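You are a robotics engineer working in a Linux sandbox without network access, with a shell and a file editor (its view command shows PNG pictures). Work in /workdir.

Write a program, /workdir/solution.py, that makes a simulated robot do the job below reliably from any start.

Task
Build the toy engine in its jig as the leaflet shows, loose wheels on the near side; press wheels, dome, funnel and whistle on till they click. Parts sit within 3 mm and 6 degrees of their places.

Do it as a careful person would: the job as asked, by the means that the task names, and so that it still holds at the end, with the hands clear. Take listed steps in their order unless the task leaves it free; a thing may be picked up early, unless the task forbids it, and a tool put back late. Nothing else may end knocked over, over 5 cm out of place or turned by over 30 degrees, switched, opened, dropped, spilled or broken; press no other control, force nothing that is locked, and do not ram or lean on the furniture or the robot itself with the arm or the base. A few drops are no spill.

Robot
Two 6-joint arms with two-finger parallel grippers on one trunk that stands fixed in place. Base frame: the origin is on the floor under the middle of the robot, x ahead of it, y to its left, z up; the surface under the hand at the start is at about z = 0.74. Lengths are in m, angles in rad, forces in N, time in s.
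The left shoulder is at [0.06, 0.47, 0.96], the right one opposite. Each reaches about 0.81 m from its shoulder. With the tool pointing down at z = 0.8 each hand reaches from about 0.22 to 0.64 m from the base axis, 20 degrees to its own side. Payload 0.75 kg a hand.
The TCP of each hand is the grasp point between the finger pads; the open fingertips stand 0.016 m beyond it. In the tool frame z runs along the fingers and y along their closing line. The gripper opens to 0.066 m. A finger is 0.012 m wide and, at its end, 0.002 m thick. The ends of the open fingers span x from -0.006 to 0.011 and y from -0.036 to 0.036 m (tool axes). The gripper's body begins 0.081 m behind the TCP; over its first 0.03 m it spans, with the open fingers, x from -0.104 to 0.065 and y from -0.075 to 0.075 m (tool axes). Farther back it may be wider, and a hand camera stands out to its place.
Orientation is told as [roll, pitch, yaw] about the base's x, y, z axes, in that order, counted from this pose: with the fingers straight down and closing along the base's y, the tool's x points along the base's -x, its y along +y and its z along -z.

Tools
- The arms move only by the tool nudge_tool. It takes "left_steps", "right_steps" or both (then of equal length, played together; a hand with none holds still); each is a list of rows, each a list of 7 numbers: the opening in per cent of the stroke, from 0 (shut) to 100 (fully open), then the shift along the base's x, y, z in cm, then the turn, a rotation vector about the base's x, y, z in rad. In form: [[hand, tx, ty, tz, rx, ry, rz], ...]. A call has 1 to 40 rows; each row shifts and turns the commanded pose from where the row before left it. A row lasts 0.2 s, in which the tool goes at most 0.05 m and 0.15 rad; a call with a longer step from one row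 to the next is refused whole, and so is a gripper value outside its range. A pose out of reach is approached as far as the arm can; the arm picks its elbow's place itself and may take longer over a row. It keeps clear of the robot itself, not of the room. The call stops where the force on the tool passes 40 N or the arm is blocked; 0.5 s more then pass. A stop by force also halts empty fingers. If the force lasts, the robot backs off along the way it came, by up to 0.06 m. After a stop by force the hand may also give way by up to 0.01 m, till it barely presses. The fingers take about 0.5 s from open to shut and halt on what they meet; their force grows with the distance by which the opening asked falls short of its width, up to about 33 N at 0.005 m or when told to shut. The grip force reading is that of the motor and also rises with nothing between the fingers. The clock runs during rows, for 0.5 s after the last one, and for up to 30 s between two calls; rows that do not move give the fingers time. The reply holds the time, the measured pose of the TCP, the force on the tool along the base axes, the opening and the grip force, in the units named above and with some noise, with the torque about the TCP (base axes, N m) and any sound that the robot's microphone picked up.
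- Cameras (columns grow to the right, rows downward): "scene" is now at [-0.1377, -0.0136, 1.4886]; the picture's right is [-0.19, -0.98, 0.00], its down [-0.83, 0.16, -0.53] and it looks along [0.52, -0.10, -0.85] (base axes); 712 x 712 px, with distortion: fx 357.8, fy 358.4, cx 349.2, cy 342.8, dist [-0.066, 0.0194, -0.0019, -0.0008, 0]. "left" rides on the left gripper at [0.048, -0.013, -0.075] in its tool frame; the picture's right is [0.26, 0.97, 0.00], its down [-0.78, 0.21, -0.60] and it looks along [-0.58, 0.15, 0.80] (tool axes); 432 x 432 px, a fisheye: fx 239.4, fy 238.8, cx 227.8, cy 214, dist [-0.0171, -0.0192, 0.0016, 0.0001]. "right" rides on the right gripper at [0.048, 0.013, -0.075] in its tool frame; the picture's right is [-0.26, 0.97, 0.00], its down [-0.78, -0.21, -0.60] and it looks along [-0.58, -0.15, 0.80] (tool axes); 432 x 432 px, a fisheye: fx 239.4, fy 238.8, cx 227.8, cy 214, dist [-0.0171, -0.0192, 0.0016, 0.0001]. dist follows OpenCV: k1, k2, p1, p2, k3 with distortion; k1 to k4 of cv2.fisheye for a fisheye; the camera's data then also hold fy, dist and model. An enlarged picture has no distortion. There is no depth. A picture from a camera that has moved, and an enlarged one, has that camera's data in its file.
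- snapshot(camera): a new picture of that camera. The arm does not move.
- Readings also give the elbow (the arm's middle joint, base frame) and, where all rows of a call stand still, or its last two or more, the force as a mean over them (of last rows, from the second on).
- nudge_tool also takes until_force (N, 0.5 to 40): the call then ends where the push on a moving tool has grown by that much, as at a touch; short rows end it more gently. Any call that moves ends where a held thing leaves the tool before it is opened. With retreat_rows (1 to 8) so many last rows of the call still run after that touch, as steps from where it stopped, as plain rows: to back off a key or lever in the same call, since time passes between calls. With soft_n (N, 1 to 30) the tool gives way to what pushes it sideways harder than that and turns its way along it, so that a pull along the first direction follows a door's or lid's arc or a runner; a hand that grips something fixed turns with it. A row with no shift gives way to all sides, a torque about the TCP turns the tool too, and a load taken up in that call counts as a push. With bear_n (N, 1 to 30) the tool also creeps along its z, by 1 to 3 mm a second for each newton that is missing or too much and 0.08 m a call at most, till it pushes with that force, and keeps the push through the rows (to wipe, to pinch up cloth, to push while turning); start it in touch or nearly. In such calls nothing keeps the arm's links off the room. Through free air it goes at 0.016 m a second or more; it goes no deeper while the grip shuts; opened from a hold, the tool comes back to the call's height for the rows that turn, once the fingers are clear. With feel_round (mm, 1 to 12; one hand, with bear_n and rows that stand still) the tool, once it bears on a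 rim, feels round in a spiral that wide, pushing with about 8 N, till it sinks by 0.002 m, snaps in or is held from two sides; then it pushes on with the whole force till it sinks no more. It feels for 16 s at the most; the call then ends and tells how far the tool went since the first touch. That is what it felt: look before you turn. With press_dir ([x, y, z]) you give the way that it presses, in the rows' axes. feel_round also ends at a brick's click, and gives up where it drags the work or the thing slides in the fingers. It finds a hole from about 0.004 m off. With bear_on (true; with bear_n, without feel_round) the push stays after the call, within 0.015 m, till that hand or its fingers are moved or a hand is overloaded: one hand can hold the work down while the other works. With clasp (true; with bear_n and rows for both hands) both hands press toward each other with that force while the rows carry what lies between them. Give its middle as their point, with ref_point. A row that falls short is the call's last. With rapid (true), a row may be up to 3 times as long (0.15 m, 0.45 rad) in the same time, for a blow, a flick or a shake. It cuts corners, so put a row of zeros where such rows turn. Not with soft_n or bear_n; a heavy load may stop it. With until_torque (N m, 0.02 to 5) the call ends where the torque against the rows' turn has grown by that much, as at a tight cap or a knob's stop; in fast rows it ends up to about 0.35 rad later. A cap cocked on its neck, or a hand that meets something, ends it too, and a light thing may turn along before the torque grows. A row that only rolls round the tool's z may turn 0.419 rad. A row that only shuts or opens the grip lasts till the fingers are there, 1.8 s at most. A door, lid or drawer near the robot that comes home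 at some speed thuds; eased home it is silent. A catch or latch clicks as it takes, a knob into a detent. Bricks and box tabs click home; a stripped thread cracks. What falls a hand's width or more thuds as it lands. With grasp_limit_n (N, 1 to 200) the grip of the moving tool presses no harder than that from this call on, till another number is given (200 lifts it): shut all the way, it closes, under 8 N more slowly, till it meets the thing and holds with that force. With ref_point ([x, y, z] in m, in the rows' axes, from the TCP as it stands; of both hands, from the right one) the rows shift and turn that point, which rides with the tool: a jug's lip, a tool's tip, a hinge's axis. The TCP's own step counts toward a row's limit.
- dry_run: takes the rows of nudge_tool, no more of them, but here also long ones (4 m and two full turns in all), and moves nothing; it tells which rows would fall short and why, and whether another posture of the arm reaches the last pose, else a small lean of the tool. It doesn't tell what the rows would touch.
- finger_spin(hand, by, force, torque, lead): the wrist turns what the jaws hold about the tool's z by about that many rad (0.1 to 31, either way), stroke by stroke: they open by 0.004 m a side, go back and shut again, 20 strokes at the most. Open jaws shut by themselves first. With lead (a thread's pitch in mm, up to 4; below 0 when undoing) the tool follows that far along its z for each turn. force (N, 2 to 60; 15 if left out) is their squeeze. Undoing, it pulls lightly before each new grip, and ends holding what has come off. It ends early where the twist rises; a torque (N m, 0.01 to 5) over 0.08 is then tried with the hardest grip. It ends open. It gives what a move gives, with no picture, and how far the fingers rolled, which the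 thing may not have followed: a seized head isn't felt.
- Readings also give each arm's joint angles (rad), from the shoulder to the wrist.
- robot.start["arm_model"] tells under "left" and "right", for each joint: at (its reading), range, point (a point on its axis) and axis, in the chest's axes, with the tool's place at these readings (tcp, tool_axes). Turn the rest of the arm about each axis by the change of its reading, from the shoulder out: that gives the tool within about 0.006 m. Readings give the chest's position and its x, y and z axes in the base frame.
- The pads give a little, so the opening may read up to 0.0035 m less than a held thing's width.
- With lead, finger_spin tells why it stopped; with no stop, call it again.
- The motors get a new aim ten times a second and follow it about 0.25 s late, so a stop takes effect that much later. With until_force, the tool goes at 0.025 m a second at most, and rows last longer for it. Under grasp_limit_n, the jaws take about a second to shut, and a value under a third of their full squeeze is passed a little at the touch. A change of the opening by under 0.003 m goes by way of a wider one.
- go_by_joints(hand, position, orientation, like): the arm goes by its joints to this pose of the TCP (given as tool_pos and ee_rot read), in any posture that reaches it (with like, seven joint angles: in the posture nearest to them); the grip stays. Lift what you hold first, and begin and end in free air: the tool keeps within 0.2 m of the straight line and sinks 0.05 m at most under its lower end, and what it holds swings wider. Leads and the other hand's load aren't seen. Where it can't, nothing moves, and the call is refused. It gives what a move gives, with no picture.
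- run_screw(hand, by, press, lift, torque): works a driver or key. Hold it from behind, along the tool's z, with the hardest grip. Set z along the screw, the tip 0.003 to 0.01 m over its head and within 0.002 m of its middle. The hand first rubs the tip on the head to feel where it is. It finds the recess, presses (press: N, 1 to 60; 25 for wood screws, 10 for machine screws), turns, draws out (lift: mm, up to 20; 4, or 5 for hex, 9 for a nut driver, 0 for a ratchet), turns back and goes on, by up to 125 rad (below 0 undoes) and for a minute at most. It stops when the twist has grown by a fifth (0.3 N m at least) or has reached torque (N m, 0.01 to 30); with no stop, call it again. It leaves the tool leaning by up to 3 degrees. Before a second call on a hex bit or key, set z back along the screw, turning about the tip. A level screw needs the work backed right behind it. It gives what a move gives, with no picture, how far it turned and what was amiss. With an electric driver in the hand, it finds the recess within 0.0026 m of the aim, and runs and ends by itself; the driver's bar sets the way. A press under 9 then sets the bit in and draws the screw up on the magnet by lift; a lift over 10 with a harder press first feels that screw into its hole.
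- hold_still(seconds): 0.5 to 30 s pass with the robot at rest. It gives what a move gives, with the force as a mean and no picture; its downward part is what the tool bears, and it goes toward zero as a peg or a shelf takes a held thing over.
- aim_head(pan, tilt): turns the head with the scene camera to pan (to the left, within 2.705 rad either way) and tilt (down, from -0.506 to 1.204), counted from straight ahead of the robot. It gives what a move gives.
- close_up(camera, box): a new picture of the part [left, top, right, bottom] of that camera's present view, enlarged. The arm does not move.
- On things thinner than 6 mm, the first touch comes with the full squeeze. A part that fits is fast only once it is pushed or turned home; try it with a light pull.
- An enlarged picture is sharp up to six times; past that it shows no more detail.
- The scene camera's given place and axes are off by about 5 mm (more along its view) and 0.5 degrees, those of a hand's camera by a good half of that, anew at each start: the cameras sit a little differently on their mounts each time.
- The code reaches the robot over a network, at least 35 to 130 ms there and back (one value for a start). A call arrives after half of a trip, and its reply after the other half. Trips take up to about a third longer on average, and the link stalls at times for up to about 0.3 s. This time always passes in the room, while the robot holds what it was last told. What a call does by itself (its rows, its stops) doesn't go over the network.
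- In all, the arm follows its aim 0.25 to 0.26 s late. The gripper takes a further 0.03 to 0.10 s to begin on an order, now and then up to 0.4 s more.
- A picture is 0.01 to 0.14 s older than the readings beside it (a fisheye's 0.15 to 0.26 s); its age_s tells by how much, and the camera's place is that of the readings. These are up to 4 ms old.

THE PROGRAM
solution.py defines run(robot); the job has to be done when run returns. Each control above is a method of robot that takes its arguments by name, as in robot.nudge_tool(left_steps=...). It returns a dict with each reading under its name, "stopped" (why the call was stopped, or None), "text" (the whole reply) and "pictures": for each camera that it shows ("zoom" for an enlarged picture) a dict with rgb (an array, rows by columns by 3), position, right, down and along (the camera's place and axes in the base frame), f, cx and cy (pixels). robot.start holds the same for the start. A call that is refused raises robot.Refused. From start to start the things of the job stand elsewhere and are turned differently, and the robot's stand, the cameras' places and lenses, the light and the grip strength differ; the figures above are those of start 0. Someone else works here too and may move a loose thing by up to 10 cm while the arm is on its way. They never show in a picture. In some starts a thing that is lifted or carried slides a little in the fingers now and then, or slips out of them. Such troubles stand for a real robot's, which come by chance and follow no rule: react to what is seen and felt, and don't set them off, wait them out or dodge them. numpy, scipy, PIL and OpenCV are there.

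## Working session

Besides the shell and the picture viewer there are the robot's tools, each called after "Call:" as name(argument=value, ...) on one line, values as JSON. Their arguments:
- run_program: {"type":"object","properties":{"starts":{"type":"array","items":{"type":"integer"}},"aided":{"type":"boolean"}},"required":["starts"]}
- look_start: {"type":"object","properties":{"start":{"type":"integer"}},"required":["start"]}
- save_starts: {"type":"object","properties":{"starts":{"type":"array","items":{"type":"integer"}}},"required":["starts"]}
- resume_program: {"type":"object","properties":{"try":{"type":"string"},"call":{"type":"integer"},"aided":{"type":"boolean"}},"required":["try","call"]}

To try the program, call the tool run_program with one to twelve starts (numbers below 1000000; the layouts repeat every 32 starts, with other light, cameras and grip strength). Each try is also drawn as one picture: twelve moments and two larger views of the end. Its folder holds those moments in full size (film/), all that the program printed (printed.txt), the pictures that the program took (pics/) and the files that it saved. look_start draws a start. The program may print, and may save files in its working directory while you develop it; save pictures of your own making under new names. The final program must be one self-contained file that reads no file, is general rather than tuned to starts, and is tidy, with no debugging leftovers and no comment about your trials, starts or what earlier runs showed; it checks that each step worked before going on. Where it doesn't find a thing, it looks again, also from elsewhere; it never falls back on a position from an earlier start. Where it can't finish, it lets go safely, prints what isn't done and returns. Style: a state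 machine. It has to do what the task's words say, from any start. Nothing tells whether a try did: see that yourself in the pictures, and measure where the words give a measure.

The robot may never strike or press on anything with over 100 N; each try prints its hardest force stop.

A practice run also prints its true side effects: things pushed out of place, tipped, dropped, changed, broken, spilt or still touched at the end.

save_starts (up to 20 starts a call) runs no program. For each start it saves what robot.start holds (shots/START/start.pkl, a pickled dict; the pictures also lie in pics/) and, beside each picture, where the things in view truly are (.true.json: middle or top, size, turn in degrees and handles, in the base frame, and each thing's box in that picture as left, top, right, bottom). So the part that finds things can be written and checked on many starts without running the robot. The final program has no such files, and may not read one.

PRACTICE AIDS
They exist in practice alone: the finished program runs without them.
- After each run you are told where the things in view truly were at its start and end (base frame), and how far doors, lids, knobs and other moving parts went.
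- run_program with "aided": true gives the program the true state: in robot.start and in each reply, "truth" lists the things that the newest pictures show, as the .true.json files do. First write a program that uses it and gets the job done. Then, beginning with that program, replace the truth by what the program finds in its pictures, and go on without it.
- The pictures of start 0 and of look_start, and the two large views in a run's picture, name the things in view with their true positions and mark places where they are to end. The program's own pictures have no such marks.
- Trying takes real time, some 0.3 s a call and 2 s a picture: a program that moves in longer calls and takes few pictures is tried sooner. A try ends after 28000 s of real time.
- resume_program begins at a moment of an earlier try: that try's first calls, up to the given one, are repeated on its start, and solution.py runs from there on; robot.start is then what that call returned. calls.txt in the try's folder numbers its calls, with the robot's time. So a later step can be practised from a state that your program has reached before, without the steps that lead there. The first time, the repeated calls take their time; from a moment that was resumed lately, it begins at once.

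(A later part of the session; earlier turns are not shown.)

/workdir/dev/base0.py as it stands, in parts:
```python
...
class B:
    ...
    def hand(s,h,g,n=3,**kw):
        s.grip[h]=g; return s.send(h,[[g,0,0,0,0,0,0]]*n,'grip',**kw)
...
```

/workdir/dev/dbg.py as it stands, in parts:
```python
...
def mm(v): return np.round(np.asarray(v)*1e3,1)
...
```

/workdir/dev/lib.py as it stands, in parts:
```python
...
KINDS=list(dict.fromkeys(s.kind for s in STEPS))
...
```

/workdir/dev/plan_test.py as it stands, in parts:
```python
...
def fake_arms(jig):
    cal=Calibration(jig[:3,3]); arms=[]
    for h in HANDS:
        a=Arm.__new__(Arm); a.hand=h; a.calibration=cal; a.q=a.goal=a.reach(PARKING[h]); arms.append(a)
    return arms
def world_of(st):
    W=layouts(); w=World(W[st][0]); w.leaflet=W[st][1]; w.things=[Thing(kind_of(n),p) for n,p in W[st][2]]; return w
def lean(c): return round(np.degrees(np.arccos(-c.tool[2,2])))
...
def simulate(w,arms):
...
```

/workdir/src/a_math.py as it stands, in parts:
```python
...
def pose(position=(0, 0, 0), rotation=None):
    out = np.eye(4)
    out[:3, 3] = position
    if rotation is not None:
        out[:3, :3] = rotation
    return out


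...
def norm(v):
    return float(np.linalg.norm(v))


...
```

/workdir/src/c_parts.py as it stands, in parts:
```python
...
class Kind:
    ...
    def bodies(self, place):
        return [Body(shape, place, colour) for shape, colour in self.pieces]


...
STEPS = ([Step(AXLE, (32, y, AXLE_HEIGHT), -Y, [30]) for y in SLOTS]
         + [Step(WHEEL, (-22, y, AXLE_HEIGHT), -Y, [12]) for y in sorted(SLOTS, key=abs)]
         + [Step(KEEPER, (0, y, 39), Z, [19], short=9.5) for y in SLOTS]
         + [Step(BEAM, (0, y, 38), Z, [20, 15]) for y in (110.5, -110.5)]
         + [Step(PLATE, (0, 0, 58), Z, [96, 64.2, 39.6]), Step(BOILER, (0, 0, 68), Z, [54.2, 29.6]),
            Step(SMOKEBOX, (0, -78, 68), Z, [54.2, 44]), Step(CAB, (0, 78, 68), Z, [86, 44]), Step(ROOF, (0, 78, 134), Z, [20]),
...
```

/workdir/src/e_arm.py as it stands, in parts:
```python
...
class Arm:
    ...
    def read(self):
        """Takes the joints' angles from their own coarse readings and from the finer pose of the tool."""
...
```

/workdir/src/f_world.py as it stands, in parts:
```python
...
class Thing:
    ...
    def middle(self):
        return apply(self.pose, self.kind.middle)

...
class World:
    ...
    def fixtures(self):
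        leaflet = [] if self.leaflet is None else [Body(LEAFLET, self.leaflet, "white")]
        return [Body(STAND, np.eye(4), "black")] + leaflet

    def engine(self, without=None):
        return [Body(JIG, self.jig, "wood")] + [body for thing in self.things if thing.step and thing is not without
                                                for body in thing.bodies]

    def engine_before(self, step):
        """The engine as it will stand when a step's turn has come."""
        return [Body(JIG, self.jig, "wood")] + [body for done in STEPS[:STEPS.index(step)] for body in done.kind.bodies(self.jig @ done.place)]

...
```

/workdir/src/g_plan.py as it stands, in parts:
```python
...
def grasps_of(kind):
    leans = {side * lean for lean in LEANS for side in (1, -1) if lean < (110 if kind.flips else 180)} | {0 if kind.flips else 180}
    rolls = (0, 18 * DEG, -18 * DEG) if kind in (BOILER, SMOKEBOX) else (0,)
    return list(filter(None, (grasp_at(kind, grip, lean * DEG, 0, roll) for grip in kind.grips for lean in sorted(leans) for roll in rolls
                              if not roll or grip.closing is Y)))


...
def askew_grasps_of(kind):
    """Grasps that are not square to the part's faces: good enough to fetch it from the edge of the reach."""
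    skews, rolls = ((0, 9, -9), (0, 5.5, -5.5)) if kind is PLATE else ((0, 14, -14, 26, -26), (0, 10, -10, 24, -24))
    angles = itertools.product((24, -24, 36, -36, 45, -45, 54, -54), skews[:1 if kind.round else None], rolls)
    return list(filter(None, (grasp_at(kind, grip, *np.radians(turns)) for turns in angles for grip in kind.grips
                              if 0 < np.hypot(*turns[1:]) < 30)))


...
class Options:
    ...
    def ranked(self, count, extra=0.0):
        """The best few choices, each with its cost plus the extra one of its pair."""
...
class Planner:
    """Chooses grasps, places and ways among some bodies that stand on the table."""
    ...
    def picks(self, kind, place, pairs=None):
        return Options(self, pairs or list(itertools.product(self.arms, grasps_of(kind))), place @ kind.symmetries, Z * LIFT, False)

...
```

```bash
cd /workdir && cat tmp/h_skills_old.py dev/dbg.py
```

```text
# ----------------------------------------------------------------------------- seeing

class Trouble(Exception):
    """A step did not work."""


class Eyes:
    """Keeps the world up to date with the head camera and the hands' cameras."""

    def __init__(self, link):
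        self.link, self.mats = link, {}

    def head_view(self, world):
        view = View(self.link.call("snapshot", camera="scene")["pictures"]["scene"])
        view.balance(world.mat_points())
        return view

    def enlarged(self, whole, world, point, radius):
        """The head camera's enlarged view of a ball about a point."""
        half = min(whole.focal[0] * radius / norm(point - whole.eye), whole.size.min() / 2)
        u, v = whole.project(point).clip(half, whole.size - half)
        box = [int(u - half), int(v - half), int(u + half), int(v + half)]
        view = View(self.link.call("close_up", camera="scene", box=box)["pictures"]["zoom"])
        view.balance(world.mat_points(), whole.mat)
        return view

    def find_jig(self):
        """A world with the jig and the leaflet in it, or None."""
        ahead = 0.7 * self.link.readings["head pan, tilt"][0]
        world = World(pose((0.48, ahead, TABLE)))
        whole = self.head_view(world)
        for offset in (0, 0.08, -0.08, 0.18, -0.18):
            world.jig = pose((0.48, ahead + offset, TABLE))
            world.jig = Match([whole], world.engine(), [], world.jig[:3, 3], spread_of((0.05, 0.05, 0), (0, 0, 0.03))).motion @ world.jig
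            close = self.enlarged(whole, world, world.jig[:3, 3] + Z * 0.05, 0.19)
            match = Match([close], world.engine(), [], world.jig[:3, 3], spread_of((0.005, 0.005, 0), (0, 0, 0.02)))
            if match.score > 0.6:
                world.jig = match.motion @ world.jig
                break
        else:
            return None
        guesses = [shifted(world.jig, np.array([x, y, 0])) for x in (0.2, 0.3) for y in (-0.07, 0.07)]
        matches = [(Match([whole], [Body(LEAFLET, guess, "white")], world.engine(), guess[:3, 3],
                          spread_of((0.04, 0.04, 0), (0, 0, 0.15))), guess) for guess in guesses]
        match, guess = max(matches, key=lambda pair: pair[0].score)
        world.leaflet = match.motion @ guess
        return world

    def survey(self, world, fallen):
        """Finds all loose parts anew with the head camera; those that it cannot see there are kept."""
        whole, jig = self.head_view(world), world.jig[:3, 3]
        views = [self.enlarged(whole, world, np.array([x, jig[1] + y, TABLE]), radius)
                 for x, radius in ((0.63, 0.25), (0.36, 0.26)) for y in (0, 0.38, -0.38)]
        known = world.fixtures() + world.engine()
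        ground = Ground(views, jig[:2] - (0.245, 0.62), jig[:2] + (0.37, 0.62), known)
        hidden = [thing for thing in world.things if not thing.fitted and ground.hidden(thing)]
        world.things = [thing for thing in world.things if thing.fitted]
        world.things += ground.find(world.missing(), known, fallen)
        for thing in hidden:
            if thing.kind in world.missing() and all(norm(thing.middle - other.middle) > 0.02 for other in world.things):
                world.things.append(thing)

    def hand_view(self, arm, world):
        self.link.call("hold_still", seconds=0.5)
        arm.read()
        view = View(self.link.call("snapshot", camera=arm.hand)["pictures"][arm.hand])
        view.pose = arm.calibration.camera(arm.hand, arm.q)[0]
        view.balance(world.mat_points(), self.mats.get(arm.hand))
        self.mats[arm.hand] = view.mat
        view.fingers = finger_bodies(arm.tool, arm.gap)
        return view

    @staticmethod
    def camera_spread(arm, shift, turn):
        """The likely motions of the world about the hand's camera."""
        doubt = 2 * arm.calibration.camera_doubt(arm.hand, arm.q) + np.diag(np.repeat([shift, turn], 3) ** 2)
        return np.linalg.cholesky(doubt)

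    def sight_engine(self, arm, view, world, held=(), without=None):
        """Matches the engine and learns from it. Gives the motion from where it was believed to where it is seen."""
        hiders = view.fingers + list(held) + world.loose(without)
        match = Match([view], world.engine(without), hiders, view.eye, self.camera_spread(arm, 0.8 * MM, 0.003))
        view.matches = getattr(view, "matches", []) + [match]
        if match.score < 0.55 or match.count < 40:
            return None
        seen = inv(match.motion) @ view.pose
        arm.calibration.add_sighting(arm.hand, arm.q, seen, match.covariance)
        view.pose = arm.calibration.camera(arm.hand, arm.q)[0]
        view.fingers = finger_bodies(arm.tool, arm.gap)
        return view.pose @ inv(seen)

    def sight_fingers(self, arm, views_and_gaps):
        """Learns the camera's mount from how it sees the fingers."""
        for view, gap in views_and_gaps:
            view.pose = arm.calibration.mount(arm.hand)
            match = Match([view], finger_bodies(np.eye(4), gap), [], view.eye, spread_of(3 * MM, 0.005))
            view.matches = [match]
            if match.score > 0.6:
                arm.calibration.add_mount(arm.hand, inv(match.motion) @ view.pose, match.covariance)

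    def locate(self, arm, view, world, thing, doubt):
        """Matches a loose part where it is believed to lie. Tells whether it was there."""
        height = np.sqrt(arm.calibration.camera_doubt(arm.hand, arm.q)[2, 2] + (0.5 * MM) ** 2)
        turn = 0 if thing.kind.round and thing.upright else 10 * doubt
        match = Match([view], thing.bodies, view.fingers + world.bodies(thing), thing.middle,
                      spread_of((doubt, doubt, height), (0, 0, turn)))
        view.matches = getattr(view, "matches", []) + [match]
        if match.score < 0.62 or match.count < 15:
            return False
        thing.pose = match.motion @ thing.pose
        return True

    def search_near(self, view, world, thing, radius, fallen):
        """Looks for a part about the place where it was. Tells whether it was found."""
        known = view.fingers + world.bodies(thing)
        ground = Ground([view], thing.middle[:2] - radius, thing.middle[:2] + radius, known)
        for other in ground.find([thing.kind], known, fallen):
            thing.pose = other.pose
            return True
        return False

    def sight_held(self, arm, view, world, thing, hold):
        """Matches the part in the fingers. Gives the hand's pose in the part's frame, or None."""
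        tool = arm.tool
        for slide, swing in ((1.5 * MM, 0.03), (5 * MM, 0.2)):
            spread = np.kron(np.eye(2), tool[:3, :3]) @ spread_of((slide, 0.7 * MM, slide), (0.02, swing, 0.02))
            place = tool @ inv(hold)
            match = Match([view], thing.kind.bodies(place), view.fingers + world.bodies(thing),
                          apply(tool, (PAD_MIDDLE, 0, FINGERTIP - 3 * MM)), spread)
            view.matches = getattr(view, "matches", []) + [match]
            if match.score > 0.65:
                return inv(match.motion @ place) @ tool
        return None


# ----------------------------------------------------------------------------- handling

class Hands:
    """What the arms can do with the parts."""

    def __init__(self, link, eyes, arms, world):
        self.link, self.eyes, self.arms, self.world = link, eyes, arms, world
        self.calibrated, self.out = set(), None

    def park(self):
        if self.out:
            self.travel(self.out, PARKING[self.out.hand])
            self.out = None

    def travel(self, arm, tool, held=None, hold=None, opening=None):
        """Takes the hand to a pose by a way that clears everything, once the other arm is out of the way."""
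        if self.out is not arm:
            self.park()
            self.out = arm
        bodies = finger_bodies(np.eye(4), max(arm.opening, arm.gap, opening or 0)) + [Body(PALM, np.eye(4))]
        cluster = Cluster(bodies + (held.kind.bodies(inv(hold)) if held else []))
        goal = arm.calibration.joints(arm.hand, tool)
        if not np.isfinite(goal).all():
            raise Trouble("a pose is out of reach")
        route = Planner(self.world, self.arms, held).route(arm, cluster, goal, 0.02 if arm in self.calibrated else 0.045)
        arm.opening = arm.opening if opening is None else opening
        if not arm.swing(*route):
            raise Trouble("the arm was stopped on its way")

    def calibrate(self, arm):
        """Looks at the jig from the postures that tell the most about the arm, and at the fingers."""
        random, jig = np.random.default_rng(0), self.world.jig[:3, 3]
        planner, postures = Planner(self.world, self.arms), []
        toward = unit((SHOULDERS[arm.hand] - jig) * (1, 1, 0))
        for _ in range(3000):
            place = jig + toward * random.uniform(0, 0.3) + random.uniform((-0.1, -0.1, 0.12), (0.1, 0.1, 0.26))
            tool = pose(place, rot(np.r_[random.normal(0, 0.45, 2), 0]) @ rot(Z * random.uniform(-np.pi, np.pi)) @ DOWN)
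            camera, q = tool @ CAMERA_MOUNTS[arm.hand], arm.reach(tool)
            if strain(q) < 2 and camera[:3, 2] @ unit(jig + Z * 0.04 - camera[:3, 3]) > 0.88 and len(postures) < 150:
                room, height = planner.clearance(arm, hand_cluster(66), q, 0.05)
                postures += [(q, tool, norm(jig - camera[:3, 3]))] if room >= 0.05 and height > 0.11 else []

        def worth(posture):
            noise = np.repeat([posture[2] ** 2 * 0.01, posture[2] * 0.008], 3) ** 2
            return np.linalg.slogdet(arm.calibration.camera_doubt(arm.hand, posture[0]) / noise + np.eye(6))[1]

        seen, fingers = 0, []
        for gap in [FULL_GAP, 0.02, 0.04] * 4:
            if seen < 7 and postures:
                self.travel(arm, postures.pop(max(range(len(postures)), key=lambda k: worth(postures[k])))[1], opening=gap)
                view = self.eyes.hand_view(arm, self.world)
                seen += self.eyes.sight_engine(arm, view, self.world) is not None
                self.eyes.sight_fingers(arm, [(view, arm.gap)])
        if seen < 4:
            raise Trouble(f"the {arm.hand} hand's camera does not find the jig")
        self.calibrated.add(arm)


import pickle,time,sys,traceback
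from PIL import Image
np.set_printoptions(precision=2,suppress=True,linewidth=200)
_out=open('o.txt','w'); _t0=time.time(); _n=[0]; _L=[None]
def P(*a): print('%4.0f'%(_L[0].readings.get('clock',0) if _L[0] else 0),*a,file=_out,flush=True)
def mm(v): return np.round(np.asarray(v)*1e3,1)
_vi=View.__init__
def _view(self,p): _vi(self,p); self.rgb=np.asarray(p['rgb']); self.picture=p
View.__init__=_view
_mi=Match.__init__
def _match(self,views,bodies,hiders,pivot,spread,plain=False):
    _mi(self,views,bodies,hiders,pivot,spread,plain); v=views[0]
    if v.fisheye:
        o=Outline(v,bodies,hiders,self.motion); v.drawn=getattr(v,'drawn',[])+[(v.project(apply(self.motion,o.points)),o.rim,self.score)]
        im=cv2.resize(v.rgb,None,fx=1.5,fy=1.5,interpolation=cv2.INTER_CUBIC)
        for k,(uv,rim,sc) in enumerate(v.drawn):
            col=[(0,255,0),(255,0,255),(0,255,255),(255,255,0)][k%4]
            for u,w in uv: cv2.circle(im,(int(((u+.5)*1.5-.5)*16),int(((w+.5)*1.5-.5)*16)),11,col,-1,cv2.LINE_AA,4)
            cv2.putText(im,'%.2f'%sc,(5,60+20*k),0,.6,col,2)
        Image.fromarray(im).save('v%03d.jpg'%v.number,quality=90)
Match.__init__=_match
_hv=Eyes.hand_view
def _hand_view(self,arm,world):
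    v=_hv(self,arm,world); _n[0]+=1; v.number=_n[0]
    pickle.dump(dict(picture=v.picture,pose=v.pose,mat=v.mat,tool=arm.tool,gap=arm.gap,hand=arm.hand,jig=world.jig,leaflet=world.leaflet,things=[(t.kind.name,t.pose,t.fitted) for t in world.things]),open('v%03d.pkl'%v.number,'wb'))
    return v
Eyes.hand_view=_hand_view
def setup(robot):
    link=Link(robot); _L[0]=link; cal=Calibration(np.array([.48,0,.78])); arms={h:Arm(link,h,cal) for h in HANDS}; eyes=Eyes(link)
    for h,a in arms.items(): a.swing(a.reach(PARKING[h]))
    world=eyes.find_jig(); eyes.survey(world,False); P('jig',world.jig[:3,3],'missing',[k.name for k in world.missing()])
    pickle.dump((world.jig,world.leaflet,[(t.kind.name,t.pose) for t in world.things]),open('world.pkl','wb'))
    return link,arms,eyes,world,Hands(link,eyes,arms,world)
_calls=[0]; _lc=Link.call
def _call(self,control,**a):
    r=_lc(self,control,**a); _calls[0]+=1
    extra=[l for l in r['text'].splitlines() if not l.startswith(('clock','left_','right_','chest','head','left joints allow','right joints allow'))]
    if control not in ('snapshot','close_up') and extra: P('#%d'%_calls[0],control,' | '.join(extra)[:260])
    return r
Link.call=_call
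def save(H,tag,**more):
    w=H.world; c=H.arms['left'].calibration
    d=dict(calls=_calls[0],n=_n[0],jig=w.jig,leaflet=w.leaflet,things=[dict(vars(t),kind=t.kind.name) for t in w.things],cal=vars(c),mats=H.eyes.mats,readings={k:v for k,v in H.link.readings.items() if k not in('pictures','truth')},
        arms={h:{k:v for k,v in vars(a).items() if k not in('link','calibration')} for h,a in H.arms.items()},calibrated=[a.hand for a in H.calibrated],out=H.out and H.out.hand,more=more)
    pickle.dump(d,open('s_%s.pkl'%tag,'wb')); P('SAVED',tag,'call',_calls[0])
def restore(robot,path):
    d=pickle.load(open(path,'rb')); _calls[0]=d['calls']; _n[0]=d['n']
    link=Link.__new__(Link); link.robot=robot; link.sounds=[]; link.readings=dict(d['readings']); link.readings.update(robot.start); _L[0]=link
    cal=Calibration(d['cal']['pivot']); vars(cal).update(d['cal']); arms={h:Arm(link,h,cal) for h in HANDS}
    for h,a in arms.items(): vars(a).update(d['arms'][h])
    eyes=Eyes(link); eyes.mats=d['mats']; w=World(d['jig']); w.leaflet=d['leaflet']; kinds={s.kind.name:s.kind for s in STEPS}
    for t in d['things']:
        n=Thing(kinds[t['kind']],t['pose']); vars(n).update(t,kind=n.kind); w.things.append(n)
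    H=Hands(link,eyes,arms,w); H.calibrated={arms[h] for h in d['calibrated']}; H.out=arms.get(d['out'])
    return link,arms,eyes,w,H,d['more']
def zoom(H,point,radius=.09):
    whole=H.eyes.head_view(H.world); return H.eyes.enlarged(whole,H.world,point,radius)
def true(H,name,near=None):
    t=[t for t in H.link.readings.get('truth',{}).get('things',[]) if name in t['name']] if isinstance(H.link.readings.get('truth'),dict) else [t for t in H.link.readings.get('truth',[]) if name in t['name']]
    if near is not None: t=[x for x in t if norm(np.array(x['centre'])-near)<.05]
    return [{k:v for k,v in x.items() if k not in('box','name')} for x in t]
```

```bash
cd /workdir && cat dev/sk.py dev/lib.py dev/mont.py dev/build.py
```

```text
def tol(x,y,z,a): return np.array([x*MM,y*MM,z*MM,a,a,a])
def pick(H,thing,choice):
    arm,grasp,world,eyes=choice.arm,choice.grasp,H.world,H.eyes
    turn=inv(thing.pose)@choice.place
    H.travel(arm,shifted(choice.tool,Z*HOVER),opening=grasp.opening)
    for height,doubt in ((0.02,3*MM),(0,1*MM)):
        view=eyes.hand_view(arm,world); old=thing.pose
        ok=eyes.locate(arm,view,world,thing,doubt)
        P('locate v%d'%view.number,ok,'%.2f'%view.matches[-1].score,mm(difference(thing.pose,old)),'z',mm(thing.pose[2,3]-TABLE))
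        if not ok and height:
            ok=eyes.search_near(view,world,thing,.13,False); P('search',ok,mm(difference(thing.pose,old)))
            return None
        target=thing.pose@turn@grasp.tool
        arm.glide(shifted(target,Z*(height or .004)))
    arm.settle(shifted(target,Z*.004),tol(1.2,1.2,3,.03))
    ok=arm.settle(target,tol(1,1,.8,.03),np.array([PAD_MIDDLE,0,FINGERTIP]))
    P('at grasp',ok,mm(arm.miss(target,np.zeros(3))))
    arm.set_gap(0); arm.set_gap(0)
    P('closed gap',mm(arm.gap),'miss',mm(arm.miss(target,np.zeros(3))),H.link.readings[arm.hand+'_gripper_force'])
    hold=inv(thing.pose@turn)@arm.tool
    d=difference(hold,grasp.tool); c=grasp.tool[:3,1]
    hold=stepped(grasp.tool,np.r_[d[:3]-c*(d[:3]@c),c*(d[3:]@c)])
    arm.shift(Z*0.04); P('lifted gap',mm(arm.gap))
    return hold
def above(H,thing,step,choice,hold,gap=.012):
    arm,world,eyes=choice.arm,H.world,H.eyes
    seat=pose(-Z*step.short)@choice.place
    H.travel(arm,pose(step.entry*(step.travel+gap))@seat@hold,thing,hold)
    return look(H,arm,thing,seat,hold)
def look(H,arm,thing,seat,hold):
    world,eyes=H.world,H.eyes
    view=eyes.hand_view(arm,world)
    new=eyes.sight_held(arm,view,world,thing,hold)
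    P('held v%d'%view.number,new is not None,'%.2f'%view.matches[-1].score,mm(difference(inv(new),inv(hold))) if new is not None else '','gap',mm(arm.gap))
    hold=hold if new is None else new
    fix=eyes.sight_engine(arm,view,world,thing.kind.bodies(arm.tool@inv(hold)),thing)
    P('engine',fix is not None,'%.2f'%view.matches[-1].score,view.matches[-1].count,mm(difference(fix@seat,seat)) if fix is not None else '')
    return (seat if fix is None else fix@seat),hold
def advance(H,arm,seat,hold,entry,point,start,end,stride,limit=4*MM):
    """point in the part's frame"""
    p=apply(inv(hold),point); h=start
    while True:
        h-=stride
        miss=arm.miss(seat@hold,p); lat=miss[:3]-entry*(miss[:3]@entry)
        arm.shift(-entry*stride+lat*.5)
        miss=arm.miss(seat@hold,p); left=-miss[:3]@entry; lag=(apply(arm.tool,p)-apply(arm.steered,p))@entry
        P(' adv left',mm(left),'lag',mm(lag),'miss',mm(miss),'F',H.link.readings[arm.hand+'_force'],'gap',mm(arm.gap))
        if lag>limit or left<end: return left
def T(H,near):
    return [(x['centre'],x['tilt'],x['yaw']) for n in('axle','wheel') for x in true(H,n,near) if (x['size'][2]>.03)==(n=='axle')]
def sight_axle(H,arm,view,thing,held=(),tilt=.05):
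    w=H.world; R=w.jig[:3,:3]; pivot=apply(w.jig,(.02,apply(inv(w.jig),thing.middle)[1],.028))
    sp=np.array([[.5*MM,0,0,0,0,0],[tilt*.015,0,0,0,tilt,0],[0,.3*MM,0,0,0,0],[0,0,0,0,0,.01],[0,0,.2*MM,0,0,0]]).T
    m=Match([view],thing.bodies,view.fingers+list(held)+w.bodies(thing),pivot,np.kron(np.eye(2),R)@sp,True)
    p=m.motion@thing.pose
    P('axle v%d'%view.number,'%.2f'%m.score,m.count,'tip',mm(apply(inv(w.jig)@p,(0,0,.066))),'tilt %.1f'%np.degrees(np.arcsin(p[2,2])))
    return p
def take(H,step,hands,ok=lambda p:True):
    for n in range(3):
        plans=[(Planner(H.world,{h:H.arms[h] for h in hands},t).plan(t,step),t) for t in H.world.things if t.kind is step.kind and not t.fitted]
        plan,thing=min([p for p in plans if p[0] and p[0][3]],key=lambda p:p[0][0])
        P('PLAN',plan[0],thing.pose[:3,3],'tool z',plan[1].tool[:3,2],plan[2].tool[:3,2],'x',plan[2].tool[:3,0])
        hold=pick(H,thing,plan[1])
        if hold is not None: return thing,plan[2],hold
def lay_axle(H,step):
    thing,choice,hold=take(H,step,['left']); a=choice.arm; world=H.world
    off=pose(X*.003); choice.place=off@choice.place
    seat,hold=above(H,thing,step,choice,hold,.012); p=np.array([0,0,.032]); pt=apply(inv(hold),p)
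    a.glide(pose(Z*.028)@seat@hold); a.settle(pose(Z*.026)@seat@hold,tol(1,.8,3,.015),pt)
    a.glide(pose(Z*.010)@seat@hold,.008); a.settle(pose(Z*.008)@seat@hold,tol(1,.6,2,.012),pt)
    advance(H,a,seat,hold,Z,p,.008,.002,.003,3*MM); seat=inv(off)@seat
    advance(H,a,pose(Z*.0005)@seat,hold,X,p,.004,-.003,.002,2*MM)
    a.settle(pose(Z*.0003-X*min(0,a.miss(seat@hold,pt)[0]*-1))@seat@hold,tol(1,.6,.8,.02),pt,3)
    H.link.call('snapshot',camera='left'); P('before release',mm(a.miss(seat@hold,pt)),T(H,thing.middle*0+seat[:3,3]))
    a.set_gap(.013); thing.pose,thing.fitted=world.jig@step.place,True
    a.shift(-X*.015+Z*.01); view=H.eyes.hand_view(a,world); H.eyes.sight_engine(a,view,world,(),thing)
    thing.pose=sight_axle(H,a,view,thing); P('after',T(H,seat[:3,3]))
    return thing

def steer(H,a,target,pt,tolr,tag=''):
    miss=a.miss(target,pt); a.follow([a.goal+a.correction(miss,pt,tolr)]); return a.miss(target,pt)
def thread(H,a,thing,ax,seat,hold):
    world,eyes=H.world,H.eyes
    side=np.sign((a.calibration.camera(a.hand,a.q)[0][:3,3]-a.tool[:3,3])[1])
    a.glide(pose(-X*.025+Z*.015+Y*-.036*side)@seat@hold)
    view=eyes.hand_view(a,world); new=eyes.sight_held(a,view,world,thing,hold); P('held',view.number,mm(difference(inv(new),inv(hold)))); hold=new
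    held=thing.kind.bodies(a.tool@inv(hold)); fix=eyes.sight_engine(a,view,world,held,thing); ax.pose=sight_axle(H,a,view,ax,held,.03); P(T(H,ax.middle))
    d=ax.pose[:3,2]; tip=apply(ax.pose,(0,0,.066)); s=np.sign(seat[:3,2]@d); inner=Z*(0 if s>0 else .012)
    R=rot(turn_between(seat[:3,2]*s,d))@seat[:3,:3]; mouth=pose(tip-R@inner-Z*.0005,R); pt=apply(inv(hold),inner)
    at=lambda h: pose(d*h)@mouth@hold
    a.glide(at(.012)); a.settle(at(.008),tol(2,1,1,.015),pt,4)
    h=.008
    for n in range(22):
        m=steer(H,a,at(h-.002),pt,tol(.6,.2,.2,.005)); m=a.miss(at(0),pt); h=-m[:3]@d; lat=m[:3]+d*h
        H.link.call('snapshot',camera='left') if h<.002 else 0
        P(' h',mm(h),'lat',mm(lat[1:]),'ang',mm(m[4:]),[x for x in T(H,ax.middle) if abs(x[0][1]-ax.middle[1]+.013)<.02] if h<.002 else '')
        if .0005<h<.003 and norm(lat)>.0008: h+=.002
        if h<-.0105: break
    return hold,mouth
def peek(H,a,point,r=.013):
    v=View(H.link.call('snapshot',camera=a.hand)['pictures'][a.hand]); v.pose=a.calibration.camera(a.hand,a.q)[0]
    u,w=v.project(point); h=int(v.focal[0]*r/norm(point-v.eye)); return H.link.call('close_up',camera=a.hand,box=[int(u)-h,int(w)-h,int(u)+h,int(w)+h])
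def prelook(H,a,thing,ax,seat,hold,tilt=.03):
    world,eyes=H.world,H.eyes
    a.glide(pose(-X*.025+Z*.015+Y*.036)@seat@hold)
    view=eyes.hand_view(a,world); new=eyes.sight_held(a,view,world,thing,hold); P('held',view.number,mm(difference(inv(new),inv(hold)))); hold=new
    held=thing.kind.bodies(a.tool@inv(hold)); fix=eyes.sight_engine(a,view,world,held,thing); ax.pose=sight_axle(H,a,view,ax,held,tilt); return hold
def TT(H,ax): return [x[:2] for x in T(H,ax.middle) if abs(x[0][1]-ax.middle[1]+.013)<.02]
def enter(H,a,ax,seat,hold,depth,peeks=False):
    d=ax.pose[:3,2]; tip=apply(ax.pose,(0,0,.066)); s=np.sign(seat[:3,2]@d); inner=Z*(0 if s>0 else .012)
    R=rot(turn_between(seat[:3,2]*s,d))@seat[:3,:3]; mouth=pose(tip-R@inner,R); pt=apply(inv(hold),inner)
    at=lambda h: pose(d*h)@mouth@hold
    a.glide(at(.013)); a.settle(at(.009),tol(2,1,1,.015),pt,4)
    h=.009; log=[]
    for n in range(22):
        m=steer(H,a,at(h-.002),pt,tol(.6,.2,.2,.005)); m=a.miss(at(0),pt); h=-m[:3]@d; lat=m[:3]+d*h
        if h<.004: log.append('%.1f:%s'%(h*1e3,mm(lat[1:])))
        if peeks and h<.004: peek(H,a,apply(a.tool@inv(hold),Z*.006))
        if h<-depth: break
    H.link.call('snapshot',camera='left'); t=TT(H,ax); e=round(39-1e3*(t[0][0][0]-t[1][0][0])) if len(t)==2 else None
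    P('ENTER',*log,'ang',mm(m[4:]),t,'e',e)
    return e,at
class Bore:
    colour='red'
    def __init__(s,place): s.pose=place
    def hides(s,eye,points,skin=0):
        back=inv(s.pose); eye,points=apply(back,eye),apply(back,points); rays=points-eye
        at=[eye+rays*((z-eye[2])/rays[:,2:]).clip(0,1) for z in (.7*MM,11.3*MM)]
        return np.linalg.norm(np.array(at)[...,:2],axis=-1).max(0)>4.15*MM
FACE=Shape().holes(9.5,[(0,0)],0,12).holes(5.2,[(0,0)],0,12)
def hand_zoom(H,a,view,point,r):
    u,w=view.project(point); h=max(36,int(view.focal[0]*r/norm(point-view.eye)))
    z=View(H.link.call('close_up',camera=a.hand,box=[int(u)-h,int(w)-h,int(u)+h,int(w)+h])['pictures']['zoom'])
    z.pose=view.pose@inv(View(view.picture).pose)@z.pose; z.mat=view.mat; z.fingers=view.fingers
    _n[0]+=1; z.number=_n[0]
    return z
def ring(a,z,hold):
    place=a.tool@inv(hold); m=Match([z],[Body(FACE,place,'red')],[],place[:3,3],spread_of(.6*MM,0),True)
    return (inv(m.motion@place)@a.tool if m.score>.5 else hold),m.score
def thread(H,a,thing,ax,seat,hold):
    world,eyes=H.world,H.eyes; y=apply(inv(world.jig),ax.middle)[1]
    a.glide(pose(-X*.025+Z*.042)@seat@hold)
    view=eyes.hand_view(a,world); hold=eyes.sight_held(a,view,world,thing,hold)
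    held=thing.kind.bodies(a.tool@inv(hold)); eyes.sight_engine(a,view,world,held,thing)
    z=hand_zoom(H,a,view,apply(ax.pose,(0,0,.06)),.016); tilt=.04
    sp=np.array([[.5*MM,0,0,0,0,0],[tilt*.015,0,0,0,tilt,0],[0,.4*MM,0,0,0,0],[0,0,0,0,0,.01],[0,0,.2*MM,0,0,0]]).T
    m=Match([z],ax.bodies[1:],z.fingers+held+world.bodies(ax),apply(world.jig,(.02,y,.028)),sp,True); ax.pose=m.motion@ax.pose
    P('tip %.2f'%m.score,mm(apply(inv(world.jig)@ax.pose,(0,0,.066))),'tilt %.1f'%np.degrees(np.arcsin(ax.pose[2,2])),TT(H,ax))
    def at(h):
        d=ax.pose[:3,2]; return pose(apply(ax.pose,(0,0,.066+h)),rot(turn_between(seat[:3,2],d))@seat[:3,:3])@hold
    a.glide(at(.014)); pt=inv(hold)[:3,3]; a.settle(at(.009),tol(2,1,1,.015),pt,4)
    for n in range(14):
        view=eyes.hand_view(a,world); z=hand_zoom(H,a,view,apply(a.tool@inv(hold),Z*.006),.013); hold,sc=ring(a,z,hold); pt=inv(hold)[:3,3]
        m=Match([z],ax.bodies[1:],[Bore(a.tool@inv(hold))],apply(ax.pose,(0,0,.066)),spread_of((.2*MM,.8*MM,1.2*MM),0),True)
        if m.score>.45: ax.pose=m.motion@ax.pose
        ms=a.miss(at(0),pt); d=ax.pose[:3,2]; h=-ms[:3]@d; lat=ms[:3]+d*h
        P(' v%d ring %.2f tip %.2f h'%(z.number,sc,m.score),mm(h),'lat',mm(lat[1:]),'ang',mm(ms[4:]),mm(apply(inv(world.jig)@ax.pose,(0,0,.066))),TT(H,ax))
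        if m.score<.45: raise Trouble('no tip')
        if h<-.003: break
        goal=max(h-.004,.0015) if h>.0025 else h-.002 if norm(lat)<.0008 else h
        a.follow([a.goal+a.correction(a.miss(at(goal),pt),pt,tol(.6,.2,.2,.005))],soft_n=30)
    start=a.tool; end=pose(-X*.002+Z*.0005)@seat@hold
    for share in (.25,.5,.75,1):
        goal=stepped(start,difference(end,start)*share)
        a.follow([a.goal+a.correction(a.miss(goal,pt),pt,tol(.6,.2,.2,.005))],soft_n=30); H.link.call('snapshot',camera='left'); P(' deep',mm(a.miss(end,pt)),TT(H,ax))
    a.set_gap(.054); a.shift(-a.tool[:3,2]*.03); thing.pose=seat; thing.fitted=True
    view=eyes.hand_view(a,world); P(TT(H,ax)); a.shift(Z*.05)
def sight_x(H,a,view,thing):
    w=H.world; m=Match([view],thing.bodies[:1],view.fingers+w.bodies(thing),thing.middle,spread_of((2*MM,.4*MM,.4*MM),0))
    thing.pose=m.motion@thing.pose; return m.score
def pinch_poses(H,a,y,roll,z):
    w=H.world; out=[]; pl=Planner(w,H.arms); 
    pl.obstacles=Cluster(w.fixtures()+w.loose()+[Body(JIG,w.jig)])
    for lean in np.arange(-50,51,5):
        for side in (1,-1):
            R=rot(Y*-roll)@rot(X*lean*DEG)@rot(Z*side*np.pi/2)@DOWN
            near=np.array([PAD_MIDDLE,np.sign(-R[0,1])*.0329,FINGERTIP])
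            tool=w.jig@pose(np.array([-.033,y,z])-R@near,R); q=a.reach(tool)
            if np.isfinite(strain(q)):
                room,h=pl.clearance(a,hand_cluster(66),q,.012); out.append((float(strain(q))+(lean/45)**2+3*(1-room/.012)**3,lean,side,round(room*1e3,1),tool,near))
    out.sort(key=lambda r:r[0]); P([(round(o[0],2),)+o[1:4] for o in out[:5]]); return out[0][4:]
def pair(H,y):
    w=H.world; f=[t for t in w.things if t.fitted and abs(apply(inv(w.jig),t.middle)[1]-y)<.01]
    return [t for t in f if t.kind is AXLE][0],[t for t in f if t.kind is WHEEL][0]
def look_pair(H,a,ax,wh):
    w=H.world; view=H.eyes.hand_view(a,w); H.eyes.sight_engine(a,view,w); s=[sight_x(H,a,view,t) for t in (ax,wh)]
    xs=apply(inv(w.jig),[ax.pose[:3,3],apply(wh.pose,Z*.012)])[:,0]; P('pair v%d'%view.number,np.round(s,2),mm(xs),'L',mm(xs[0]-xs[1]),TT(H,ax)); return xs
def rolled(H,a,y,roll=21*DEG):
    w=H.world; out=[]; pl=Planner(w,H.arms)
    for lean in np.arange(-30,31,5):
        for side in (1,-1):
            R=rot(X*lean*DEG)@rot(Y*-roll)@rot(Z*side*np.pi/2)@DOWN
            far=np.array([PAD_MIDDLE,np.sign(R[0,1])*.0329,FINGERTIP])
            tool=w.jig@pose(np.array([0,y,.033])+rot(X*lean*DEG)@Z*.022-R@far,R); q=a.reach(shifted(tool,X*.027))
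            if np.isfinite(strain(q)):
                room,h=pl.clearance(a,Cluster([Body(PALM,np.eye(4))]),q,.012); out.append((float(strain(q))+(lean/45)**2+3*(1-room/.012)**3,int(lean),side,float(round(room*1e3,1)),tool,far))
    out.sort(key=lambda r:r[0]); P([(round(float(o[0]),2),)+o[1:4] for o in out[:2]]); return out[0][4:]
COMPLIANCE=np.array([2.9,2.9,2.1,4,4,4])*1e-3
def bear(a,q,force,point,rows=3):
    goal=q+COMPLIANCE*(jacobian(a.hand,q,point)[:3].T@force)
    return a.follow(np.linspace(a.goal,goal,rows+1)[1:],soft_n=30)
def click(H,a,y,N=12,F=9):
    link,world=H.link,H.world; ax,wh=pair(H,y)
    tool,far=rolled(H,a,y,19.5*DEG); s=np.array([1,-1,1])
    H.travel(a,shifted(tool,X*.02+Z*.03),opening=FULL_GAP)
    a.glide(shifted(tool,X*.023+Z*.007)); xs=look_pair(H,a,ax,wh)
    t=shifted(tool,X*(xs[1]-.0015+.0622))
    a.settle(shifted(t,Z*.003),tol(.5,1,1,.01),far); a.settle(shifted(t,Z*.0005),tol(.4,.8,.5,.01),far)
    def show(tag):
        link.call('snapshot',camera='left'); g=np.array([1,a.gap/.0658,1])
        P(tag,'far',mm(apply(inv(world.jig)@a.tool,far*g)),'near',mm(apply(inv(world.jig)@a.tool,far*g*s)),'lag',mm(a.tool[:3,3]-a.steered[:3,3]),'gap',mm(a.gap),link.readings['left_gripper_force'],link.readings['left_force'],TT(H,ax))
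    show('start'); q=a.reach(shifted(t,-Z*.0005))
    for n in (2,6,N): bear(a,q,-Z*n,far); show('bear %d'%n)
    a.set_gap(a.gap-.0055,grasp_limit_n=F); show('close')
    bear(a,a.q,Z*0,far); show('relax')
    a.set_gap(FULL_GAP,grasp_limit_n=200); show('open')
    a.shift(Z*.03); look_pair(H,a,ax,wh)
import os; os.environ['OMP_NUM_THREADS']='1'; os.environ['OPENBLAS_NUM_THREADS']='1'
import glob,json,pickle,time,sys
from PIL import Image
for _f in sorted(glob.glob('/workdir/src/*.py')): exec(compile(open(_f).read(),_f,'exec'))
np.set_printoptions(precision=2,suppress=True,linewidth=170)
def load(run,n):
    f=glob.glob(f'/workdir/runs/{run}/pics/{n:03d}_*.png' if isinstance(n,int) else f'/workdir/runs/{run}/pics/{n}.png')[0]
    p=json.load(open(f[:-4]+'.json')); p['rgb']=np.array(Image.open(f).convert('RGB')); return p
def names_of(run): return [f.split('/')[-1][:-4] for f in sorted(glob.glob(f'/workdir/runs/{run}/pics/*.png'))]
def tile(ims,cols,out='/workdir/tmp/m.png'):
    while len(ims)%cols: ims=ims+[ims[0]*0]
    Image.fromarray(np.vstack([np.hstack(ims[i:i+cols]) for i in range(0,len(ims),cols)])).save(out)
def dots(im,uv,col,s=1,r=12):
    for u,w in uv: cv2.circle(im,(int(((u+.5)*s-.5)*16),int(((w+.5)*s-.5)*16)),r,col,-1,cv2.LINE_AA,4)
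KINDS=list(dict.fromkeys(s.kind for s in STEPS))
def kind_of(name): return next((k for k in KINDS[::-1] if name.endswith(k.name)),None)
def truth(st):
    d={}
    for f in sorted(glob.glob(f'/workdir/shots/{st}/pics/*.true.json')):
        for t in json.load(open(f))['things']: d[t['name'],tuple(t['centre'])]=t
    return list(d.values())
def overlay(v,rgb,bodies,s=1,hiders=(),im=None,col=(0,255,0)):
    if im is None: im=cv2.resize(rgb,None,fx=s,fy=s,interpolation=cv2.INTER_CUBIC)
    o=Outline(v,bodies,list(hiders),np.eye(4),spacing=4/s); dots(im,v.project(o.points),col,s,11); return im
def hand_views(run,ns):
    out=[]
    for n in ns:
        d=pickle.load(open(f'/workdir/runs/{run}/v{n:03d}.pkl','rb')); v=View(d['picture']); v.pose=d['pose']; v.mat=d['mat']; v.rgb=np.asarray(d['picture']['rgb'])
        w=World(d['jig']); w.leaflet=d['leaflet']
        for nm,p,f in d['things']: t=Thing(kind_of(nm),p); t.fitted=f; w.things.append(t)
        v.fingers=finger_bodies(d['tool'],d['gap']); v.world=w; v.tool=d['tool']; v.gap=d['gap']; v.n=n; out.append(v)
    return out
def register(v,s=.004,a=.02):
    m=Match([v],v.world.engine(),v.fingers+v.world.loose(),v.eye,spread_of(s,a)); v.pose=inv(m.motion)@v.pose; v.fingers=finger_bodies(inv(m.motion)@v.tool,v.gap); return m.score
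def mm(v): return np.round(np.asarray(v)*1e3,1)
import sys,glob
from PIL import Image, ImageDraw
def mont(files,cols,size,out='/workdir/tmp/m.png'):
    rows=(len(files)+cols-1)//cols
    W=Image.new('RGB',(cols*size,rows*size))
    for i,f in enumerate(files):
        im=Image.open(f).convert('RGB'); s=size/max(im.size); im=im.resize((int(im.size[0]*s),int(im.size[1]*s)),Image.LANCZOS)
        ImageDraw.Draw(im).text((3,3),f.split('/')[-1][:-4],fill=(255,0,255))
        W.paste(im,((i%cols)*size,(i//cols)*size))
    W.save(out)
if __name__=='__main__':
    cols,size,d=int(sys.argv[1]),int(sys.argv[2]),sys.argv[3]
    fs=[]
    for a in sys.argv[4:]:
        if a.isdigit(): fs+=sorted(glob.glob(f'{d}/pics/{int(a):03d}_*.png'))
        else: fs+=sorted(glob.glob(f'{d}/{a}'))
    mont(fs,cols,size)
import sys,glob
s=''.join(open(f).read() for f in sorted(glob.glob('/workdir/src/*.py')))
for f in sys.argv[1:]: s+='\n'+open('/workdir/dev/'+f).read()
open('/workdir/solution.py','w').write(s.rstrip('\n')+'\n')
compile(s,'solution.py','exec'); print(len(s.splitlines()),'lines')
```

View /workdir/start0/pics/000_scene.png

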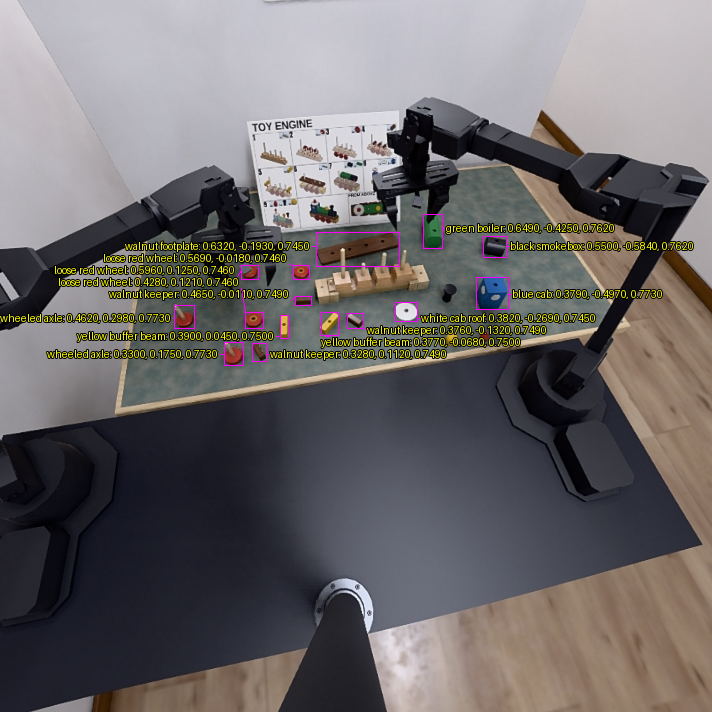

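```bash
cd /workdir && cat > tmp/prof.py <<'EOF'
exec(open('/workdir/dev/plan_test.py').read().split("if __name__")[0])
import cProfile,pstats
{k.name:len(grasps_of(k)) for k in KINDS}
w=world_of(int(sys.argv[1])); arms=fake_arms(w.jig)
pr=cProfile.Profile(); pr.enable(); out=simulate(w,arms); pr.disable()
print('; '.join(out))
pstats.Stats(pr).sort_stats('cumtime').print_stats(28)
EOF
python3 tmp/prof.py 6 | cut -c1-170 | grep -v '^$' | head -50
```

```text
boi r42>42 3.8+2.0 AHEAD; axl l45>45 1.0+1.7; axl l45>45 1.0+1.7; axl l54>39 1.5+1.5; whe l36>54 0.6+2.0; whe l36>55 0.6+3.0; whe l36>54 0.7+4.1; pinch r20 1.2; pinch l20
         12669516 function calls (12653928 primitive calls) in 51.635 seconds
   Ordered by: cumulative time
   List reduced from 234 to 28 due to restriction <28>
   ncalls  tottime  percall  cumtime  percall filename:lineno(function)
        1    0.003    0.003   51.645   51.645 <string>:17(simulate)
       20    0.004    0.000   39.913    1.996 /workdir/src/g_plan.py:299(plan_step)
     6752    0.102    0.000   24.194    0.004 /workdir/src/g_plan.py:174(crowding)
     6607    0.135    0.000   24.024    0.004 /workdir/src/g_plan.py:122(best)
    42974    1.490    0.000   22.384    0.001 /workdir/src/g_plan.py:89(posture_costs)
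    26136    0.101    0.000   22.177    0.001 /workdir/src/b_shape.py:146(clearance)
      462    0.299    0.001   22.079    0.048 /workdir/src/g_plan.py:112(__init__)
     9911    0.219    0.000   21.985    0.002 /workdir/src/g_plan.py:165(clearance)
    92700    0.887    0.000   19.369    0.000 /workdir/src/e_arm.py:197(reach)
      406    0.034    0.000   19.344    0.048 /workdir/src/g_plan.py:134(ranked)
    58229    6.771    0.000   18.794    0.000 /workdir/src/b_shape.py:141(distance)
    92700    0.799    0.000   18.016    0.000 /workdir/src/e_arm.py:97(joints)
      156    0.001    0.000   16.635    0.107 /workdir/src/g_plan.py:144(least)
      337    0.006    0.000   11.859    0.035 /workdir/src/g_plan.py:183(picks)
    92700    6.023    0.000   11.342    0.000 /workdir/src/e_arm.py:40(inverse)
74913/60570    0.078    0.000   10.951    0.000 {built-in method builtins.min}
  580/189    0.002    0.000   10.889    0.058 /workdir/src/g_plan.py:155(cheapest)
 1429/577    0.004    0.000   10.887    0.019 /workdir/src/g_plan.py:156(<genexpr>)
      125    0.006    0.000   10.233    0.082 /workdir/src/g_plan.py:193(fits)
        2    0.001    0.000    9.819    4.909 /workdir/src/g_plan.py:338(plan_ahead)
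       50    0.001    0.000    9.508    0.190 /workdir/src/g_plan.py:302(<genexpr>)
       30    0.007    0.000    9.506    0.317 /workdir/src/g_plan.py:238(direct)
        8    0.000    0.000    7.483    0.935 /workdir/src/g_plan.py:186(fetches)
        2    0.002    0.001    7.200    3.600 /workdir/src/g_plan.py:328(plan_removal)
    58229    6.473    0.000    6.473    0.000 {built-in method scipy.spatial._distance_pybind.cdist_euclidean}
   102611    0.295    0.000    5.100    0.000 /workdir/src/e_arm.py:88(base)
   724673    4.831    0.000    4.831    0.000 {method 'reduce' of 'numpy.ufunc' objects}
```

```bash
cd /workdir && cat > tmp/why.py <<'EOF'
exec(open('/workdir/dev/plan_test.py').read().split("if __name__")[0])
cases=[(1,(.65,.07)),(1,(.59,.05)),(3,(.61,-.04)),(6,(.56,-.01)),(10,(.62,0)),(10,(.65,-.10)),(12,(.56,.02)),(14,(.59,-.06))]
for st,xy in cases:
    w=world_of(st); arms=fake_arms(w.jig); t=min(w.things,key=lambda t:norm(t.middle[:2]-xy))
    step=[s for s in STEPS if s.kind is t.kind][-1]
    print('==',st,t.kind.name,t.middle[:2],'jig',w.jig[:2,3],'yaw %.0f'%np.degrees(np.arctan2(t.pose[1,0],t.pose[0,0])),[(o.kind.name[:4],mm((o.middle-t.middle)[:2]).round().tolist()) for o in w.things if o is not t and norm((o.middle-t.middle)[:2])<.13],'leaflet',w.leaflet[:2,3])
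    for nm,b in (('fix',w.fixtures()),('jig',w.fixtures()+w.engine()),('jig+loose',w.bodies(t)),('later',w.fixtures()+w.engine_before(step))):
        pl=Planner(w,arms,b); res=[]
        for gs in (grasps_of(t.kind),askew_grasps_of(t.kind)):
            if not gs: continue
            o=pl.picks(t.kind,t.pose,list(itertools.product(arms,gs))); r=o.ranked(1)
            res.append((int(np.isfinite(o.bounds).sum()),(r[0].arm.hand[0],lean(r[0]),round(float(r[0].cost),1)) if r else None))
        print('   ',nm,res)
EOF
python3 tmp/why.py
```

```text
== 1 wheel [0.65 0.07] jig [ 0.53 -0.  ] yaw -2 [('buff', [-61.0, -25.0])] leaflet [0.78 0.06]
    fix [(3, ('l', 45, 2.0))]
    jig [(3, None)]
    jig+loose [(3, None)]
    later [(3, None)]
== 1 buffer beam [0.59 0.05] jig [ 0.53 -0.  ] yaw -0 [('axle', [29.0, -117.0]), ('whee', [61.0, 25.0])] leaflet [0.78 0.06]
    fix [(4, ('l', 45, 1.4)), (42, ('l', 36, 1.1))]
    jig [(4, None), (42, None)]
    jig+loose [(4, None), (42, None)]
    later [(4, None), (42, None)]
== 3 buffer beam [ 0.61 -0.04] jig [ 0.54 -0.04] yaw 83 [('axle', [56.0, 115.0])] leaflet [0.78 0.03]
    fix [(0, None), (29, ('r', 36, 1.9))]
    jig [(0, None), (29, None)]
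    jig+loose [(0, None), (29, None)]
    later [(0, None), (29, None)]
== 6 buffer beam [ 0.56 -0.01] jig [ 0.48 -0.  ] yaw -3 [('boil', [90.0, -22.0])] leaflet [ 0.72 -0.12]
    fix [(5, ('r', 45, 1.9)), (78, ('r', 36, 1.3))]
    jig [(5, None), (78, None)]
    jig+loose [(5, None), (78, None)]
    later [(5, None), (78, None)]
== 10 buffer beam [0.62 0.  ] jig [ 0.48 -0.09] yaw 148 [('boil', [30.0, -104.0]), ('keep', [-43.0, 71.0])] leaflet [ 0.75 -0.08]
    fix [(3, ('r', 45, 2.2)), (4, ('r', 45, 2.8))]
    jig [(3, None), (4, None)]
    jig+loose [(3, None), (4, None)]
    later [(3, None), (4, None)]
== 10 boiler [ 0.65 -0.1 ] jig [ 0.48 -0.09] yaw 114 [('buff', [-30.0, 104.0])] leaflet [ 0.75 -0.08]
    fix [(0, None), (0, None)]
    jig [(0, None), (0, None)]
    jig+loose [(0, None), (0, None)]
    later [(0, None), (0, None)]
== 12 dome [0.56 0.02] jig [ 0.49 -0.01] yaw 2 [('keep', [12.0, 73.0])] leaflet [ 0.75 -0.06]
    fix [(14, ('l', 30, 0.6)), (0, None)]
    jig [(14, None), (0, None)]
    jig+loose [(14, None), (0, None)]
    later [(14, None), (0, None)]
== 14 wheel [ 0.59 -0.06] jig [ 0.49 -0.11] yaw -0 [('buff', [-28.0, -114.0])] leaflet [ 0.75 -0.18]
    fix [(7, ('r', 36, 0.7))]
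    jig [(7, None)]
    jig+loose [(7, None)]
    later [(7, None)]
```

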